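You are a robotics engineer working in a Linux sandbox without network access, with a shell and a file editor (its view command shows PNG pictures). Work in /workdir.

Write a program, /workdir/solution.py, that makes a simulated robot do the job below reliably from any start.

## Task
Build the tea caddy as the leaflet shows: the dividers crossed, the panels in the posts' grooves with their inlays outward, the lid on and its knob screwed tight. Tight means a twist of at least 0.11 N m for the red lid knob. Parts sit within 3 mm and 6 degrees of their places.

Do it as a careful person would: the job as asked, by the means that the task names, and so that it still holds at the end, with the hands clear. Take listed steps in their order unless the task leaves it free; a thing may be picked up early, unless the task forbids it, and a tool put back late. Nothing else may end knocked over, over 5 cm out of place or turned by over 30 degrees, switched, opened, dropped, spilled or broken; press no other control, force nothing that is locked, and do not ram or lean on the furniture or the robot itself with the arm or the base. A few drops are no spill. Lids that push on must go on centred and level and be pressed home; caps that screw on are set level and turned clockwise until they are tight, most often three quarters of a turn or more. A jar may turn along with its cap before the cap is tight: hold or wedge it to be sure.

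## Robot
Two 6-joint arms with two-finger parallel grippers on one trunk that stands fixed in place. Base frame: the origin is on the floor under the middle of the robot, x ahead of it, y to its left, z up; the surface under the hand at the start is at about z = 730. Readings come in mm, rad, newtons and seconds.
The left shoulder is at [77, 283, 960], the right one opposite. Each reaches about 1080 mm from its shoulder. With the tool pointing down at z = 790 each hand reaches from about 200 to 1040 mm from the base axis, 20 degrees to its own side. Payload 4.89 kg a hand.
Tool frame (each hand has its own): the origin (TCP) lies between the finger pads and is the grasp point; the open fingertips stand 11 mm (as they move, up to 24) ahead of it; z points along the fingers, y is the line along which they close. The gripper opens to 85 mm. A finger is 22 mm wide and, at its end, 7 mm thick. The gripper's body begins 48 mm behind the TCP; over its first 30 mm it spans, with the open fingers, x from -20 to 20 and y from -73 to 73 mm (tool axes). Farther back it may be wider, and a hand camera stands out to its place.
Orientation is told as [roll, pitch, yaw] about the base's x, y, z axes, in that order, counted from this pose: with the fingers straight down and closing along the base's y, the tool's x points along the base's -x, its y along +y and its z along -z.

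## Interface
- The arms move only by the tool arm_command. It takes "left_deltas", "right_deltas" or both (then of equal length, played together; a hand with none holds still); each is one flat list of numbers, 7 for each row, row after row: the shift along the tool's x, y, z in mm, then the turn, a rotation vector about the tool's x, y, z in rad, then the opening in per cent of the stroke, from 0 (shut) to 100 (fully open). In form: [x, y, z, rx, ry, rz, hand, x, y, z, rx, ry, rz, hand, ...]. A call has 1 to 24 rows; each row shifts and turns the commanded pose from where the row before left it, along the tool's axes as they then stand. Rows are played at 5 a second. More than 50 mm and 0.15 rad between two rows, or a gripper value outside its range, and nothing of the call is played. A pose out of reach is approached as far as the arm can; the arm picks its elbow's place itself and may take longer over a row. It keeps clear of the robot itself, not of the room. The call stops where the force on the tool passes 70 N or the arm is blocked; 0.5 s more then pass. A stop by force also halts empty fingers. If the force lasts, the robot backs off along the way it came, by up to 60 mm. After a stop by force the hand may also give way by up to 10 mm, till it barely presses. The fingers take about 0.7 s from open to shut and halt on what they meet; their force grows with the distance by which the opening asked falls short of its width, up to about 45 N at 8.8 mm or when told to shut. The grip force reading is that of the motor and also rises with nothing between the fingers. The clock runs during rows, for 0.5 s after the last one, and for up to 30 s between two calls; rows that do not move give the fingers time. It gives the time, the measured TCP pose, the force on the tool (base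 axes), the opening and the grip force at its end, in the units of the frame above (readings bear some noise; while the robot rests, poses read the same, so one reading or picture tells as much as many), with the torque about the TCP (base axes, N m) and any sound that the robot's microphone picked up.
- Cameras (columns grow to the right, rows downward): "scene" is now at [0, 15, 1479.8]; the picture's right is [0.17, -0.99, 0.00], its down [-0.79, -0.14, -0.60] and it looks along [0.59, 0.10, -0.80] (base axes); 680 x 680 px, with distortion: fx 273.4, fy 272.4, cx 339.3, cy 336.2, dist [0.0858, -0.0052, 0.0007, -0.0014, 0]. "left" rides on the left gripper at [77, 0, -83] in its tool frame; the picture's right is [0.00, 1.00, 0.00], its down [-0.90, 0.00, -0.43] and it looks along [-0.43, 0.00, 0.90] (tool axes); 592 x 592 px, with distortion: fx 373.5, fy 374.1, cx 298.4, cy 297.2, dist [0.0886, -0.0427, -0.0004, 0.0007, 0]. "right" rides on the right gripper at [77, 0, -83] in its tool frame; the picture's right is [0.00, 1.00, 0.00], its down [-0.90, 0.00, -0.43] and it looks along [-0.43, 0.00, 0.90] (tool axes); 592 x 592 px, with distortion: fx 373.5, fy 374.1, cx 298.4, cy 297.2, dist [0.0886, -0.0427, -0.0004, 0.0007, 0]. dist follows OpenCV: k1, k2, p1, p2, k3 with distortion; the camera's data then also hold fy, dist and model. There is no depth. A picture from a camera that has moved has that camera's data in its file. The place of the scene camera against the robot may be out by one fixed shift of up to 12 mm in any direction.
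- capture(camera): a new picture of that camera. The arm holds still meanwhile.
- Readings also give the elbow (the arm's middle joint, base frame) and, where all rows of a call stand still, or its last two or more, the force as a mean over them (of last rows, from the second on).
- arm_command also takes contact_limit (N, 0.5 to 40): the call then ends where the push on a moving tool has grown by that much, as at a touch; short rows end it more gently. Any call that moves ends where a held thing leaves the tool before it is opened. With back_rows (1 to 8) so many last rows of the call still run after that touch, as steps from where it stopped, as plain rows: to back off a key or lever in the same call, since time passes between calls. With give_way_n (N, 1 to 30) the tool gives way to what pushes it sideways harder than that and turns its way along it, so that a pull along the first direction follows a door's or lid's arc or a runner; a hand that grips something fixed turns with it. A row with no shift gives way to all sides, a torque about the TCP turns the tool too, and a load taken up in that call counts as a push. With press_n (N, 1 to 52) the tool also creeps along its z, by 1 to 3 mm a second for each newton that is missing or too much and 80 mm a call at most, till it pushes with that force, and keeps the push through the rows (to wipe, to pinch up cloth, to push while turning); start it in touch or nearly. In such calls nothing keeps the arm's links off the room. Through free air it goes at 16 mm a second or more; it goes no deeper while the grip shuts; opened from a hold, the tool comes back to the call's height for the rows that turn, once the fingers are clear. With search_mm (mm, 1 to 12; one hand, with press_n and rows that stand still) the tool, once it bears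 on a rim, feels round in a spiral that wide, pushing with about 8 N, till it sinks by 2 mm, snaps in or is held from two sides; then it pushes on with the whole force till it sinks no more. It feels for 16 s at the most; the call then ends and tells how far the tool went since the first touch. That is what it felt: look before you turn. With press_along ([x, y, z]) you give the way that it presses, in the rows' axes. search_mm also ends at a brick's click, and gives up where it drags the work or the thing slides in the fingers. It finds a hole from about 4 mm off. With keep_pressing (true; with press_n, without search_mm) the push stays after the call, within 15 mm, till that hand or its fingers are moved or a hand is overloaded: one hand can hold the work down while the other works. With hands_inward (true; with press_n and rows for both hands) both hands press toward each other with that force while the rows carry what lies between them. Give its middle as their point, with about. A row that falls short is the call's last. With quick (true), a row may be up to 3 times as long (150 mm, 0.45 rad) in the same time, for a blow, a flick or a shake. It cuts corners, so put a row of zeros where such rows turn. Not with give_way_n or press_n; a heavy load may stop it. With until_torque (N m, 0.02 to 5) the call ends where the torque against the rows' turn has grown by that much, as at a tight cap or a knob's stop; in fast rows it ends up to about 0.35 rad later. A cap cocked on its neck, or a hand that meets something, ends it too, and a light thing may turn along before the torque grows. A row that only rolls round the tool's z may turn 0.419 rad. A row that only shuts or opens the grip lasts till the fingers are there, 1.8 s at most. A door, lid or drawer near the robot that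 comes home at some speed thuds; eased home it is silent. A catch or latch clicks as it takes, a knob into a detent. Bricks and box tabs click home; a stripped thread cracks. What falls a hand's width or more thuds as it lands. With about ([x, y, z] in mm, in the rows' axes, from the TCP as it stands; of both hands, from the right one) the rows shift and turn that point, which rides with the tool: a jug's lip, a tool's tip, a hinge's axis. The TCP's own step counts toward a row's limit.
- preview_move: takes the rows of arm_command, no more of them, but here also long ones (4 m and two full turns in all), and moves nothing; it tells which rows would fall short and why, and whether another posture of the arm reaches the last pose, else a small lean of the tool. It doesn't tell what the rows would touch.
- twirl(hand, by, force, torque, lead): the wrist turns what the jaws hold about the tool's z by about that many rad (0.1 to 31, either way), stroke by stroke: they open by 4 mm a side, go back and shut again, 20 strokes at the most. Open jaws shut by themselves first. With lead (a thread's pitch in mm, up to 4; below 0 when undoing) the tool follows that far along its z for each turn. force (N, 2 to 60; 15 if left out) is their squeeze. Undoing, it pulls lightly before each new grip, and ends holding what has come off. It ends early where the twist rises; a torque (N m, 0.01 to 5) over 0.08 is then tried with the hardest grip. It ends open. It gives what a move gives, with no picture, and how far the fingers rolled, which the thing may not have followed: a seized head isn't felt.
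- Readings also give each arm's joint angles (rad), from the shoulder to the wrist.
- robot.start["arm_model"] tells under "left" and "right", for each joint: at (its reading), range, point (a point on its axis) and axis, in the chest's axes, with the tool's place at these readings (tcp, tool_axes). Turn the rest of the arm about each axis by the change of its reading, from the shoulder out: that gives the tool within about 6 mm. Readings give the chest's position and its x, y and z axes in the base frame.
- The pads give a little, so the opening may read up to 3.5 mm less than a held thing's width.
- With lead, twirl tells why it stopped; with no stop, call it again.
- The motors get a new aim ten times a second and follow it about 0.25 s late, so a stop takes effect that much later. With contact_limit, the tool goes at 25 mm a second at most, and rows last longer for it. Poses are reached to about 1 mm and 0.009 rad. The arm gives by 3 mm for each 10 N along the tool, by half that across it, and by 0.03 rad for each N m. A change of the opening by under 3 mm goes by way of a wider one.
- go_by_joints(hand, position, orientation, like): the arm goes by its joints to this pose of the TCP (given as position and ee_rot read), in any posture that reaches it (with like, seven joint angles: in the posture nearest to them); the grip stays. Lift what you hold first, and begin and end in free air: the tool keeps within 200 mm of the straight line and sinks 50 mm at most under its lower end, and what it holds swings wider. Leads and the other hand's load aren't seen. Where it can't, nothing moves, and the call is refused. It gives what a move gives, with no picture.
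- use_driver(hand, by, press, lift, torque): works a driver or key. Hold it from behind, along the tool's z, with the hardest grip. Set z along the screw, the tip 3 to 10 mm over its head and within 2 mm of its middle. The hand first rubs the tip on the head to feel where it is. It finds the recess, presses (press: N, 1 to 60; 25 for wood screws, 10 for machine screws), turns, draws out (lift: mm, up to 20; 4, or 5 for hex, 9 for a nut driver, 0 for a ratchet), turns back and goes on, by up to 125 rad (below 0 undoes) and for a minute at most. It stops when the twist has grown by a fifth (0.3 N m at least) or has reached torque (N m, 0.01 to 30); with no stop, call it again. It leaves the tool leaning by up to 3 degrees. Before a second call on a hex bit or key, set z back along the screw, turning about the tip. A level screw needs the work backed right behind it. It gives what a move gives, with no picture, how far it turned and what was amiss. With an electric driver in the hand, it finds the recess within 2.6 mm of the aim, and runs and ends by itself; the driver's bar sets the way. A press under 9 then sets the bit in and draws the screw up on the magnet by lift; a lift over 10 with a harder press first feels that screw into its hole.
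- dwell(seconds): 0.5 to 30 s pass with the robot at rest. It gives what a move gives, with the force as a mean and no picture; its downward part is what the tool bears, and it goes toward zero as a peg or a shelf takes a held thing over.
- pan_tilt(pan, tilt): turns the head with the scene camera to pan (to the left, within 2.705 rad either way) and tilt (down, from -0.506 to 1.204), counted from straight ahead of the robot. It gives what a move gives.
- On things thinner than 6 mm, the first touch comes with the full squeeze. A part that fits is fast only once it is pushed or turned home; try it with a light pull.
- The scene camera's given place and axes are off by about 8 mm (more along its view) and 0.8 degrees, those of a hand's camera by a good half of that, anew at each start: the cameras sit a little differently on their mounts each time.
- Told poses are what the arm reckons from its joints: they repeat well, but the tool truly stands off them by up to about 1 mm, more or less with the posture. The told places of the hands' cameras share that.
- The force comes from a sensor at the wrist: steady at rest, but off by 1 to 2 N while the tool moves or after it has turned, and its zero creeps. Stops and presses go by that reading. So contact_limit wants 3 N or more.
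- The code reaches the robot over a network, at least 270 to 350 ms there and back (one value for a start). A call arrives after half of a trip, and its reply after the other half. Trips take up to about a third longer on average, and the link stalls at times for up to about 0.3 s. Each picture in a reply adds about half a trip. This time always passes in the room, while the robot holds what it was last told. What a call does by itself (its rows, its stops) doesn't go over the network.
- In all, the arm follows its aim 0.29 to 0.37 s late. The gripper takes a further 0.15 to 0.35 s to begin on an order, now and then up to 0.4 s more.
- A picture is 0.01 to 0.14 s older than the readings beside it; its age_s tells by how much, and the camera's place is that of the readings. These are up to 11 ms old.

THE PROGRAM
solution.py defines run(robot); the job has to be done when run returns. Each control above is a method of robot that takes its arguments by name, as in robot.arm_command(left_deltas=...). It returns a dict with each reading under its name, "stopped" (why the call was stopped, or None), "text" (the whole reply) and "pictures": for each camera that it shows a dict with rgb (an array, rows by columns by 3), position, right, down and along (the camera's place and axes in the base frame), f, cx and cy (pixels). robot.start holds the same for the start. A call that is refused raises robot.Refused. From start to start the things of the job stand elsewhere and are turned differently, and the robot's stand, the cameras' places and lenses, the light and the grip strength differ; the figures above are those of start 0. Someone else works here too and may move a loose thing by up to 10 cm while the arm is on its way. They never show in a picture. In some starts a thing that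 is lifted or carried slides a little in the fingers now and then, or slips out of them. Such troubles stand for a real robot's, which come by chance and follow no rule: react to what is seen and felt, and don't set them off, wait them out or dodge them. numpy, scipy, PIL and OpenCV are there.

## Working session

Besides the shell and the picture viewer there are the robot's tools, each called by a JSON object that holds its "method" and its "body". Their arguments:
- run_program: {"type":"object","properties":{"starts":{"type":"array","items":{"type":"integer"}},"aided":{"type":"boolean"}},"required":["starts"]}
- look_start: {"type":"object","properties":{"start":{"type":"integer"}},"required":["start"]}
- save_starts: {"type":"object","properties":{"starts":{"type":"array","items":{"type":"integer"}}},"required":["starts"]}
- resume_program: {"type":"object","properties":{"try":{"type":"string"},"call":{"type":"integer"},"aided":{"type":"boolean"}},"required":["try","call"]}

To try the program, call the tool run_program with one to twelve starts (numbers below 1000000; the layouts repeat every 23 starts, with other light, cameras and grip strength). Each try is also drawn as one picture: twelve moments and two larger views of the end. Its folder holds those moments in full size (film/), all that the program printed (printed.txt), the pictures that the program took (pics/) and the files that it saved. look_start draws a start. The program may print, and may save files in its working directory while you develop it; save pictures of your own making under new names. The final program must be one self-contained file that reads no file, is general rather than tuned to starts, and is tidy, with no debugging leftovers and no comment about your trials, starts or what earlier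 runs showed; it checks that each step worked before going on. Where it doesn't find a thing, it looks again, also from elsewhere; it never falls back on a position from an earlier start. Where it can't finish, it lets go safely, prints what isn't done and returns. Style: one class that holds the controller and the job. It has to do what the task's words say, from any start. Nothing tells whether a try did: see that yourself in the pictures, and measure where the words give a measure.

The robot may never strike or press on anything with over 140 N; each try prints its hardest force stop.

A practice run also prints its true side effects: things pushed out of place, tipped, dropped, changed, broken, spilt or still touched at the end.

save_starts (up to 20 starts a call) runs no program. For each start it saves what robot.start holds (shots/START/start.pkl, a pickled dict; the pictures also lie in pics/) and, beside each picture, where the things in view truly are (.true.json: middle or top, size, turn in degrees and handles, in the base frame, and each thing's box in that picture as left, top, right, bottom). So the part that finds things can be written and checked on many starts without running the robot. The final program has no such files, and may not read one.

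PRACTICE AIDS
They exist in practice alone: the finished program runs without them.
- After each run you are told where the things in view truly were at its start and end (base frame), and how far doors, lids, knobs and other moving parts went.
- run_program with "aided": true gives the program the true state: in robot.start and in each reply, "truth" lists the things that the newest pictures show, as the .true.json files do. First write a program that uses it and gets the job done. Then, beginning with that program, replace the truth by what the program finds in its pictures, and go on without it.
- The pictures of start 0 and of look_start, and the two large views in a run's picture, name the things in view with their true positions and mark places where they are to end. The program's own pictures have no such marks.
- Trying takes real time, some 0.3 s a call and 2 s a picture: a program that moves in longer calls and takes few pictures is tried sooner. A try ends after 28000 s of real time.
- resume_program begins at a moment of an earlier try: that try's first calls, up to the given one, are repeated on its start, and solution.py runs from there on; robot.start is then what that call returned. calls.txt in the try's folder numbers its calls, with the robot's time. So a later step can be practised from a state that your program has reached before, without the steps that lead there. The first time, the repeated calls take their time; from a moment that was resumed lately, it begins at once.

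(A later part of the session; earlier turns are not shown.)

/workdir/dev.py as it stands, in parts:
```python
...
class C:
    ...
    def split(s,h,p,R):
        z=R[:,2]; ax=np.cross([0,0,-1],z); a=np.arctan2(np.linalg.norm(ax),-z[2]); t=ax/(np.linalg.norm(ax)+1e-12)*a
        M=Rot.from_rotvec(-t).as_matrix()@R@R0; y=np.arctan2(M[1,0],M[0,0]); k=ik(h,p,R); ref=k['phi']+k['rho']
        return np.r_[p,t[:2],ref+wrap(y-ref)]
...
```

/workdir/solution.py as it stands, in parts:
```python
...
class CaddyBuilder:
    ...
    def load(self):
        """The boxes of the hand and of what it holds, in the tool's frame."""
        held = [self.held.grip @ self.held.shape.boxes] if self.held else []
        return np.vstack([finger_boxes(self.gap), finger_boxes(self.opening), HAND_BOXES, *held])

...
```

```bash
cd /workdir && cmp solution.py core.py && echo same && wc -l solution.py && grep -nE "open\(|pickle|imwrite|imread|\.save\(|truth|np\.load" solution.py | head; ls runs | tail -14; ls runs/023_start212 runs/023_start212/film; ls runs/023_start212/pics | tail -12; tail -n 30 runs/023_start212/printed.txt
```

```text
same
1736 solution.py
022_start113
022_start206
023_start212
023_start213
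023_start214
023_start215
023_start216
023_start217
023_start218
023_start219
023_start220
023_start221
023_start222
023_start223
runs/023_start212:
calls.txt
film
film.png
pics
printed.txt
solution.py

runs/023_start212/film:
00_0s.png
01_40s.png
02_80s.png
03_115s.png
04_165s.png
05_205s.png
06_293s.png
07_367s.png
08_507s.png
09_697s.png
10_773s.png
11_942s.png
466_left.json
466_left.png
468_left.json
468_left.png
470_left.json
470_left.png
472_left.json
472_left.png
477_left.json
477_left.png
486_left.json
486_left.png
the lid: the lid slipped out of the fingers
The caddy is built.
```

```bash
cd /workdir && for s in $(seq 212 223); do echo "== $s"; cat runs/023_start$s/printed.txt | cut -c1-170 | tail -n 14; echo "twirls: $(grep -c twirl runs/023_start$s/calls.txt)  pics: $(ls runs/023_start$s/pics/*.png | wc -l)"; done
```

```text
== 212
the lid: the lid slipped out of the fingers
The caddy is built.
twirls: 3  pics: 114
== 213
a panel: the panel slipped out of the fingers
The caddy is built.
twirls: 3  pics: 110
== 214
The caddy is built.
twirls: 3  pics: 120
== 215
The caddy is built.
twirls: 3  pics: 119
== 216
an upper divider: the divider slipped out of the fingers
a post: the post slipped out of the fingers
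The caddy is built.
twirls: 3  pics: 143
== 217
The caddy is built.
twirls: 3  pics: 120
== 218
a lower divider: the divider slipped out of the fingers
an upper divider: the divider slipped out of the fingers
an upper divider: the divider slipped out of the fingers
The caddy is built.
twirls: 3  pics: 130
== 219
The caddy is built.
twirls: 3  pics: 113
== 220
a panel: the panel slipped out of the fingers
The caddy is built.
twirls: 3  pics: 136
== 221
The caddy is built.
twirls: 3  pics: 121
== 222
a post: the post slipped out of the fingers
the lid: the lid slipped out of the fingers
The caddy is built.
twirls: 3  pics: 124
== 223
The caddy is built.
twirls: 3  pics: 128
```

```bash
cd /workdir && python3 - <<'E'
from PIL import Image
import glob
ims=[]
for s in range(212,224):
    f=sorted(glob.glob(f'runs/023_start{s}/film/*.png'))[-1]
    ims.append(Image.open(f).convert('RGB'))
print(ims[0].size)
E
cat runs/023_start218/calls.txt | tail -60 | cut -c1-120 | head -70; ls runs/023_start218/pics/*.png | tail -40 | xargs -n1 basename | tr '\n' ' '
```

```text
(640, 400)
451 922.6 s capture
452 924.2 s arm_command
453 925.4 s arm_command
454 927.7 s arm_command
455 929.6 s arm_command
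456 931.1 s arm_command
457 932.4 s arm_command
458 934.2 s arm_command
459 934.6 s capture
460 937.4 s arm_command
461 937.8 s capture
462 941.5 s arm_command
463 941.9 s capture
464 945.3 s arm_command
465 945.6 s capture
466 947.8 s arm_command
467 952.3 s arm_command
468 954.5 s arm_command
469 956.3 s arm_command
470 958.7 s arm_command
471 959.0 s capture
472 960.5 s arm_command
473 961.6 s arm_command
474 962.0 s capture
475 963.4 s arm_command
476 964.5 s arm_command
477 967.2 s arm_command
478 968.3 s arm_command
479 968.6 s capture
480 971.5 s arm_command
481 1003.1 s twirl
482 1004.3 s arm_command
483 1044.8 s twirl
484 1045.9 s arm_command
485 1094.0 s twirl
486 1095.3 s arm_command
487 1095.7 s capture
488 1096.6 s capture
489 1097.2 s capture
490 1099.5 s arm_command
491 1099.8 s capture
492 1103.6 s arm_command
493 1103.9 s capture
494 1107.4 s arm_command
495 1107.7 s capture
496 1110.2 s arm_command
497 1113.0 s arm_command
498 1115.3 s arm_command
499 1116.5 s arm_command
500 1116.8 s capture
501 1118.6 s arm_command
502 1119.8 s arm_command
503 1120.9 s arm_command
504 1122.1 s arm_command
505 1124.3 s arm_command
506 1125.9 s arm_command
507 1127.2 s arm_command
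508 1129.0 s arm_command
509 1129.3 s capture
510 1133.2 s arm_command
375_right.png 378_right.png 388_right.png 391_right.png 399_right.png 402_right.png 409_right.png 420_right.png 422_right.png 429_right.png 432_right.png 441_right.png 443_right.png 449_right.png 453_right.png 460_right.png 462_right.png 468_right.png 471_right.png 483_right.png 485_right.png 487_right.png 489_right.png 495_right.png 498_right.png 507_right.png 509_right.png 511_right.png 513_right.png 519_right.png 522_right.png 527_right.png 537_right.png 538_right.png 539_right.png 541_right.png 543_right.png 545_right.png 550_right.png 559_right.png 
```

View /workdir/runs/023_start218/film.png

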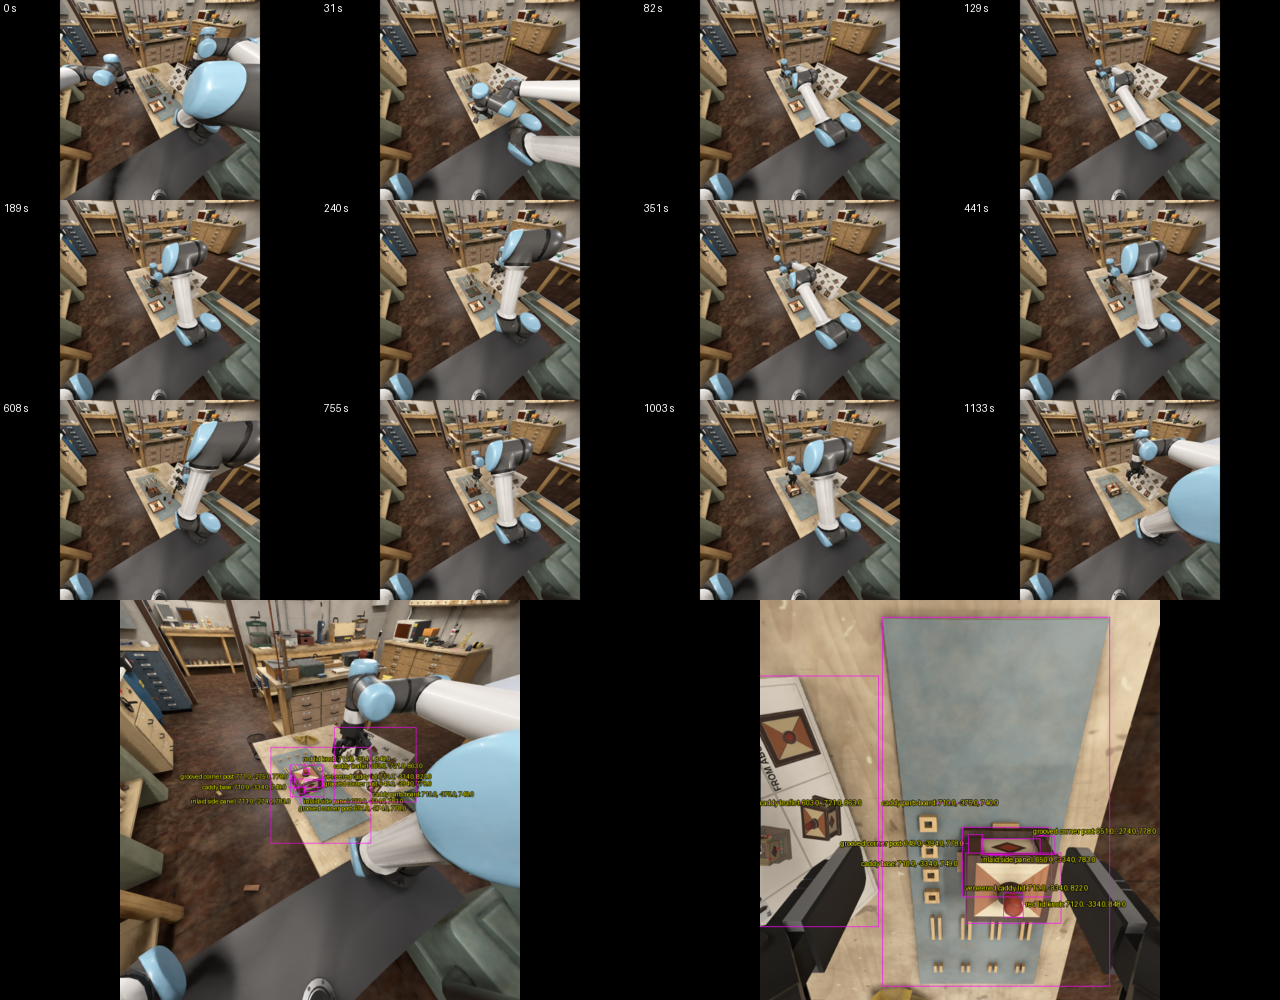

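```bash
cd /workdir && grep -nE "def |^class " solution.py | sed -n 1,200p | cut -c1-130; cat runs/023_start218/pics/559_right.json | head -40
```

```text
23:def frame(at=(0, 0, 0), turn=(0, 0, 0)):
33:def spins(axis, count):
38:def products(first, second):
43:def turn_of(matrix):
47:def placed(pose, points):
51:def moved(pose, shift=(0, 0, 0), turn=(0, 0, 0)):
58:def gap_between(first, second):
63:def is_askew(pose):
68:def unit(vectors):
72:def dot(first, second):
76:def grid(*values):
80:def box(*spans):
89:def heights(boxes):
95:def inside(boxes, points):
99:def beyond(spans, points):
104:def crossing(start, way, half=1):
111:def hidden(boxes, eye, points):
118:def clearance(first, second, most=20.0):
147:def palette(*names):
151:def line(start, end, least=8, step=6.0):
159:def loop(corners):
163:def square(half, z, x=0, y=0):
167:def ring(radius, z):
172:def drum(radius, span):
177:def ridges(boxes):
191:def skin(profile):
206:def model(boxes, edges=(), spots=(), curved=(), front=(), hues=(), coat=(), **more):
220:def base_model():
240:def jig_model():
253:def leaflet_model():
271:def divider_model():
281:def panel_model():
290:def post_model():
301:def lid_model():
321:def knob_model():
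338:def leaflet_step(name, kind, place, turn, alike, gates=()):
362:def fingertip(gap):
367:def finger_boxes(gap):
380:def arm_at(tools, side):
404:def unfolded(tools, side):
412:def link_boxes(tool, side):
423:def lean_of(tools):
427:def tool_line(start, end, side):
429:    def flat(tool):
441:def grips(width, closings, anchors, final=(), bite=8.0, angles=spins(Y, 24), least=None):
454:def squeezes(part, skew, depth):
470:def plate_grips(half):
488:def project(view, points):
500:def depth_of(view, points):
504:def in_picture(view, pixels, border=4):
508:def sample(image, pixels):
513:def smooth(view):
517:def shrunk(image):
521:def tint(rgb):
526:def colour_votes(image, board_tint):
531:    def misfit(shade):
549:def sight_lines(size, f, fy, cx, cy, dist):
556:def render(view, boxes):
574:def poll(view, boxes, hues=None):
592:def cast_votes(shape, poses, poll, spots=slice(None)):
601:def colour_score(shape, poses, polls, spots=slice(None)):
607:def coverage(shape, poses, polls):
616:def edge_pixels(view, poses, edges):
623:def contrast(one_side, other_side):
628:def edge_score(view, image, poses, edges, width=1.0):
637:def nearest_edges(image, pixels, normals, radius):
664:class Mishap(Exception):
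668:class CaddyBuilder:
669:    def __init__(self, robot):
684:    def hand(self):
688:    def gap(self):
692:    def told_tool(self):
697:    def tool(self):
701:    def play(self, poses, **options):
721:    def glide(self, poses):
727:    def grip(self, opening):
731:    def rise(self, height):
735:    def lower(self, steps, limit):
739:    def load(self):
744:    def lifted(self, tools):
751:    def passable(self, tools):
756:    def get_clear(self):
761:    def travel(self, goal):
778:    def park(self):
787:    def make_view(self, picture, mount):
796:    def grade(self, view):
807:    def others(self, *without):
812:    def solids(self, *without):
817:    def polls(self, thing, views):
824:    def outline(self, thing, view):
838:    def fit(self, thing, views, slack=0, sway=0, mount=0, axes=np.eye(3), radii=(6, 4, 2, 2)):
880:    def climb(self, score, pose, spread, axes=np.eye(3), rounds=5, count=250):
890:    def board_in(self, view):
892:        def tints(points):
896:        def score(poses):
916:    def sight_base(self, view):
918:        def score(poses):
932:    def calibrate(self, views):
937:    def find_leaflet(self, views):
939:        def score(poses):
949:    def ground(self, step):
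958:    def rack_poses(self, part):
965:    def search_racks(self, part, polls, near, within):
971:    def search_ground(self, part, polls, near, within):
973:        def score(poses):
991:    def search_askew(self, part, polls, near, within):
993:        def score(poses):
1009:    def settle(self, part, views, spread, slack, axes=np.eye(3), count=200, ceiling=np.inf):
1011:        def score(poses):
1019:    def track(self, part, view, slack, spread, axes=np.eye(3), ceiling=np.inf):
1034:    def recognise(self, part, polls, poses):
1039:        def rated(score):
1046:        def better(best, other):
1067:    def identify(self, part, views, within):
1075:    def adopt(self, view):
1083:    def look(self, by_base=False):
1094:    def bearing(self, point):
1098:    def look_at(self, point, distance, bearing, dip, subject=None, by_base=False):
1116:    def find_board(self):
1135:    def circle_base(self):
1153:    def sweep(self, turn=0):
1161:    def take_stock(self, views):
1177:    def look_round(self):
1181:    def side_views(self, part, distance, turn=0):
1186:    def find_near(self, part):
1199:    def find(self, part):
1210:    def strain(self, tools):
1218:    def has_room(self, part, pose, grasp, width, margin):
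1228:    def holds(self, part, pose, options, lean):
1249:    def moves(self, part, pose, targets, options, margin, final=False, chance=0):
1274:    def inland(self, points):
1278:    def level_room(self, points):
1282:    def room_round(self, bulk, solids, most):
1287:    def rests(self, part, attitudes=None):
1289:        def safe(pose):
1311:    def plan(self, parts, goals):
1313:        def turnovers(part, poses):
1319:        def first_move(part, pose, depth, margin):
1341:    def plan_rescue(self, part):
1354:    def plan_drag(self, part):
1374:    def measure_held(self, by_base):
1385:    def pick(self, move):
1412:    def approach(self, target):
1421:    def skim(self, width):
1427:    def draw_inland(self):
1437:    def drag(self, part):
1451:    def height_over(self, goal):
1456:    def align(self, goal, height, tries=4):
1476:    def sink(self, goal, height, limit):
1483:    def enter(self, aim, gate, below, view):
1497:    def bring(self, goal, height, by_base):
1507:    def seat(self, goal):
1516:    def release(self):
1522:    def put_down(self, rest, highest=20):
1543:    def put_aside(self):
1553:    def withdraw(self):
1564:    def across_slots(self, view, goal):
1577:    def insert(self, goal, step):
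1592:    def knob_seat(self, turn):
1595:    def start_thread(self, goal):
1614:    def screw_on(self, goal):
1631:    def sits(self, part, goal, views):
1638:    def check(self, part, goal):
1650:    def choose(self, step):
1664:    def advance(self, step):
1686:    def done(self, step):
1689:    def install(self, step):
1704:    def square_lid(self):
1716:    def build(self):
1725:    def run(self):
1735:def run(robot):
{"position": [634.0, -333.8, 982.6], "right": [0.0017, 1.0, -0.0009], "down": [0.8992, -0.0012, 0.4377], "along": [0.4377, -0.0016, -0.8992], "f": 373.5, "cx": 298.4, "cy": 297.2, "fy": 374.1, "dist": [0.0886, -0.0427, -0.0004, 0.0007, 0], "model": "radial", "age_s": 0.018}
```

```bash
cd /workdir && sed -n 1592,1736p solution.py; python3 - <<'E'
import json,glob
for s in range(212,224):
    fs=sorted(glob.glob(f'runs/023_start{s}/pics/*.json'))
    print(s,len(fs),fs[-1], json.load(open(fs[-1]))['position'])
E
```

```text
    def knob_seat(self, turn):
        return frame(placed(self.lid.pose, KNOB_SEAT[None])[0], turn_of(turn))

    def start_thread(self, goal):
        """Set the held knob on the stud; it has taken once the lid hangs from it."""
        lid = self.lid
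        view = self.bring(self.knob_seat(goal), THREAD + 9, False)
        for hop in HOPS[::2]:
            self.fit(lid, [view], (1, 1, 0.5, 0.003, 0.003, 0.01), radii=(5, 3, 2))
            resting = lid.pose = frame([*lid.pose[:2, 3], lid.goal[2, 3]], turn_of(lid.pose) * Z)
            thread = moved(self.knob_seat(goal), THREAD * Z)
            self.align(moved(thread, [*1.5 * hop, 0]), 5)
            self.sink(thread, -4, 5)
            self.rise(5)
            self.settle(lid, [self.look()], (1, 1, 3, 0.02, 0.02, 0.02), (1, 1, 2, 0.03, 0.03, 0.03),
                        count=900)
            hangs, lid.pose = lid.pose[2, 3] > resting[2, 3] + 2.2, resting
            if hangs:
                return self.lower([1] * 10, 5)
            view = self.measure_held(False)
        raise Mishap("the knob does not take on its stud")

    def screw_on(self, goal):
        """Set the held knob on the lid's stud, turn it until it is tight and return its seat."""
        if gap_between(self.held.pose, self.knob_seat(goal))[0] > THREAD + 1:
            self.start_thread(goal)
        self.held, upright = None, self.tool
        for _ in range(6):
            self.reading = self.robot.twirl(hand=self.hand, by=9, force=20, torque=TWIST, lead=PITCH)
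            self.opening = self.gap
            if "torque" in (self.reading["stopped"] or ""):
                self.get_clear()
                self.settle(self.lid, [self.look(by_base=True)], (3, 3, 0, 0, 0, 0.15),
                            (1, 1, 0.3, 0.003, 0.003, 0.02), count=1500)
                return self.knob_seat(goal)
            shift = np.round(upright[:3, 3] - self.tool[:3, 3]) * (1, 1, 0)
            self.glide([moved(self.tool, shift, np.cross(self.tool[:3, 2], upright[:3, 2]))])
        raise Mishap("the knob does not get tight")

    def sits(self, part, goal, views):
        """Whether the part, as just measured, is at its goal and the right way round."""
        distance, angle = gap_between(part.pose, goal)
        *others, own = [self.fit(part, views, radii=()) for part.pose in part.pose @ part.shape.alike[::-1]]
        return (part.seen and distance < (1.2 if part.kind == "divider" else 2)
                and (angle < 3.5 * DEGREE or part is self.knob) and all(score < own + 5 for score in others))

    def check(self, part, goal):
        """See that the part sits at its goal; if that is in doubt, look again from two sides."""
        part.pose = goal
        views = [self.look(by_base=True)]
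        self.track(part, views[0], (1, 1, 0.4, 0.01, 0.01, 0.03), (2, 2, 1, 0.02, 0.02, 0.08))
        if not self.sits(part, goal, views):
            part.pose = goal
            views = self.side_views(part, 200)
            self.settle(part, views, (2, 2, 2, 0.04, 0.04, 0.08), (2, 2, 2, 0.05, 0.05, 0.1), count=600)
            if not self.sits(part, goal, views):
                raise Mishap(f"the {part.kind} does not sit right")

    def choose(self, step):
        """The parts that may serve for the step: first one that lies on the base, last upturned ones."""
        astray = self.astray
        if astray and not astray.sure:
            self.find(astray)
        loose = [part for part in self.parts
                 if part.kind == step.kind and not part.step and part.pose is not None]
        if not loose:
            self.look_round()
            raise Mishap(f"no {step.kind} was in sight")
        on_base = [part for part in loose if gap_between(part.pose, self.base.pose)[0] < 160]
        upright = [part for part in loose if np.max(step.poses[:, 2, :3] @ part.pose[2, :3]) > -0.7]
        return on_base or upright or loose

    def advance(self, step):
        """One move toward the step's end: a closer look, a change of grasp or the fitting itself."""
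        self.get_clear()
        if self.held:
            return self.put_aside()
        parts = self.choose(step)
        move = self.plan(parts, self.base.pose @ step.poses)
        part = move.part if move else parts[self.random.integers(len(parts))]
        if not part.sure:
            return self.find(part)
        if part.misses > 2 or not (move := move or self.plan_rescue(part)):
            return self.drag(part)
        self.pick(move)
        if not move.final:
            return self.put_down(move.target)
        if part is self.knob:
            self.check(part, self.screw_on(move.target))
        else:
            self.insert(move.target, step)
            self.check(part, move.target)
        part.step, part.goal, self.astray = step, move.target, None

    def done(self, step):
        return any(part.step is step for part in self.parts)

    def install(self, step):
        """Do one step of the leaflet, through as many moves and mishaps as it takes."""
        mishaps = 0
        for _ in range(70):
            try:
                self.advance(step)
            except (Mishap, self.robot.Refused) as mishap:
                print(f"{step.name}: {mishap}")
                mishaps += 1
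            if self.done(step):
                return
            if mishaps > 17:
                break
        raise Mishap(f"gave up on {step.name}")

    def square_lid(self):
        """Tightening the knob may turn the lid along; if so, lift it by its boss and set it back."""
        lid, knob = self.lid, self.knob
        lid.shape = Record(**vars(lid.shape))
        lid.shape.boxes = np.vstack([lid.shape.boxes, frame(KNOB_SEAT) @ knob.shape.boxes])
        knob.pose = None
        try:
            self.check(lid, lid.goal)
        except Mishap:
            step, lid.step, lid.sure = lid.step, None, lid.seen
            self.install(step)

    def build(self):
        self.find_board()
        views = self.circle_base() + self.sweep()
        self.calibrate(views)
        self.take_stock(views)
        for step in STEPS:
            self.install(step)
        self.square_lid()

    def run(self):
        for work in (self.build, self.withdraw):
            try:
                work()
            except Exception as trouble:
                print(f"Stopped: {trouble}")
        undone = [step.name for step in STEPS if not self.done(step)]
        print("Not done: " + ", ".join(undone) if undone else "The caddy is built.")


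def run(robot):
    CaddyBuilder(robot).run()
212 114 runs/023_start212/pics/486_left.json [663.1, 195.0, 983.2]
213 110 runs/023_start213/pics/494_left.json [627.2, 229.9, 983.3]
214 120 runs/023_start214/pics/556_right.json [630.7, -333.1, 982.6]
215 119 runs/023_start215/pics/529_left.json [627.0, 230.3, 982.7]
216 143 runs/023_start216/pics/611_left.json [660.8, 194.9, 981.5]
217 120 runs/023_start217/pics/531_left.json [664.3, 192.9, 985.1]
218 130 runs/023_start218/pics/559_right.json [634.0, -333.8, 982.6]
219 113 runs/023_start219/pics/505_left.json [663.7, 192.8, 984.3]
220 136 runs/023_start220/pics/589_left.json [664.1, 193.8, 984.4]
221 121 runs/023_start221/pics/543_right.json [683.2, -334.3, 984.0]
222 124 runs/023_start222/pics/520_left.json [626.0, 227.7, 982.9]
223 128 runs/023_start223/pics/567_right.json [633.2, -283.2, 981.9]
```

```bash
cd /workdir && cat > /tmp/mont.py <<'E'
import json,glob,numpy as np,sys
from PIL import Image,ImageDraw
def rows(starts,name):
    W=150;N=10
    out=Image.new('RGB',(W*N,(W+0)*len(starts)))
    d=ImageDraw.Draw(out)
    for r,s in enumerate(starts):
        fs=[f for f in sorted(glob.glob(f'runs/023_start{s}/pics/*.json')) if 'scene' not in f]
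        c=json.load(open(fs[-1]));p=np.array(c['position']);a=np.array(c['along'])
        ctr=p+a*(822-p[2])/a[2];ctr[2]=790
        good=[]
        for f in fs:
            c=json.load(open(f));v=ctr-np.array(c['position']);z=v@c['along']
            if z<120 or z>420: continue
            u=c['cx']+c['f']*(v@c['right'])/z;w=c['cy']+c['f']*(v@c['down'])/z
            if 130<u<460 and 110<w<400: good.append((f,u,w,z))
        good=good[len(good)*45//100:]
        idx=np.linspace(0,len(good)-1,N).round().astype(int)
        for k,i in enumerate(idx):
            f,u,w,z=good[i];h=373*105/z
            im=Image.open(f.replace('.json','.png')).convert('RGB').crop((u-h,w-h,u+h,w+h)).resize((W,W),Image.LANCZOS)
            out.paste(im,(k*W,r*W));d.text((k*W+2,r*W+2),f"{s} {f.split('/')[-1][:3]}",fill='yellow')
    out.save(name)
rows(range(212,218),'/tmp/mA.png');rows(range(218,224),'/tmp/mB.png')
E
python3 /tmp/mont.py
```

```text
(no output)
```

View /tmp/mA.png

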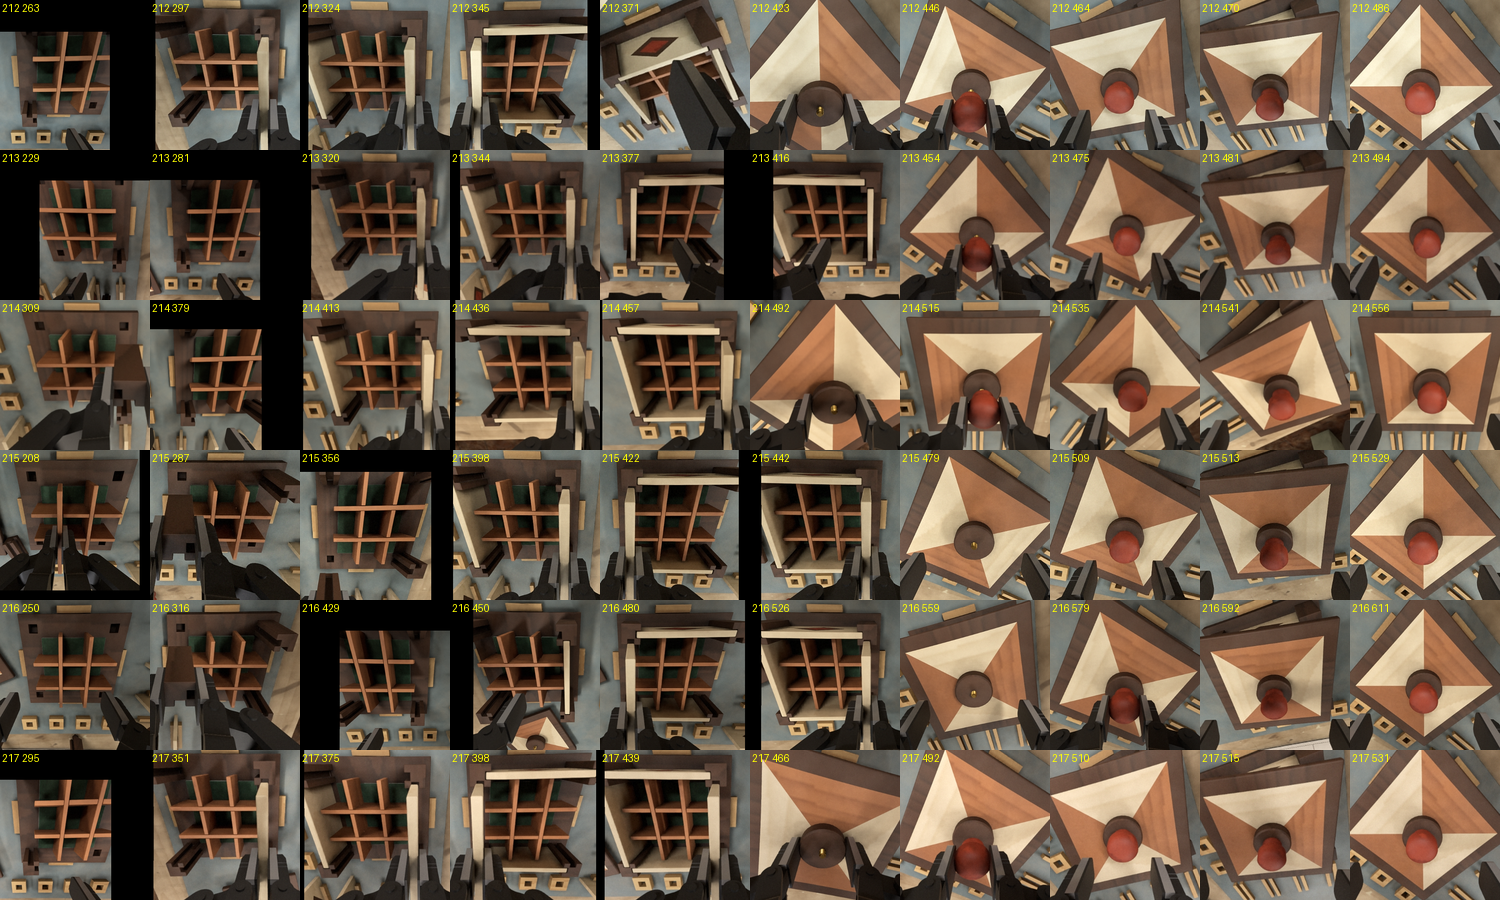

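View /tmp/mB.png

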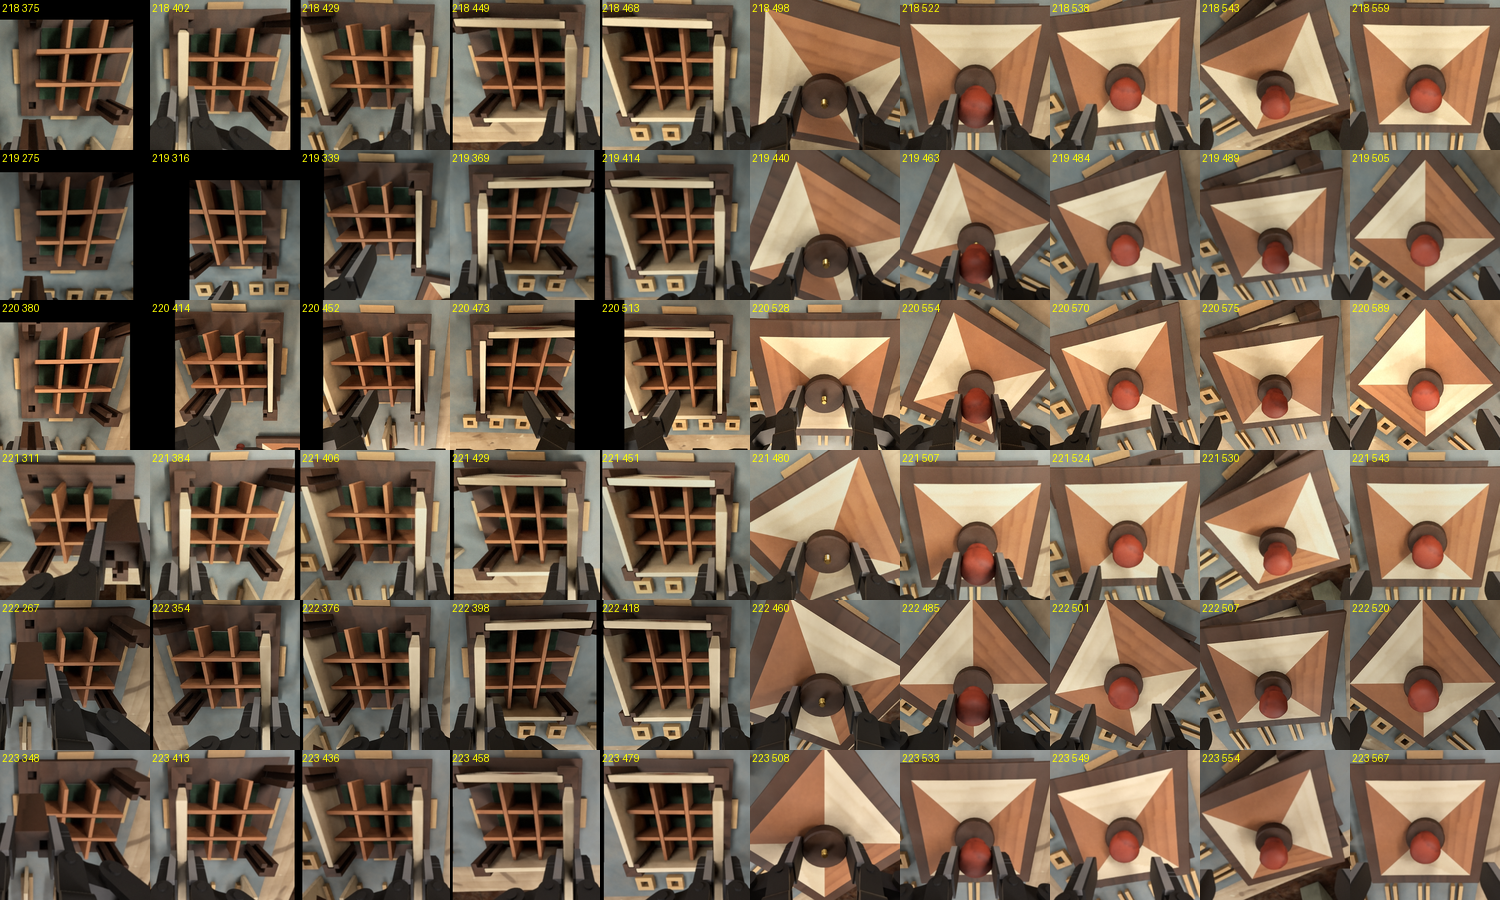

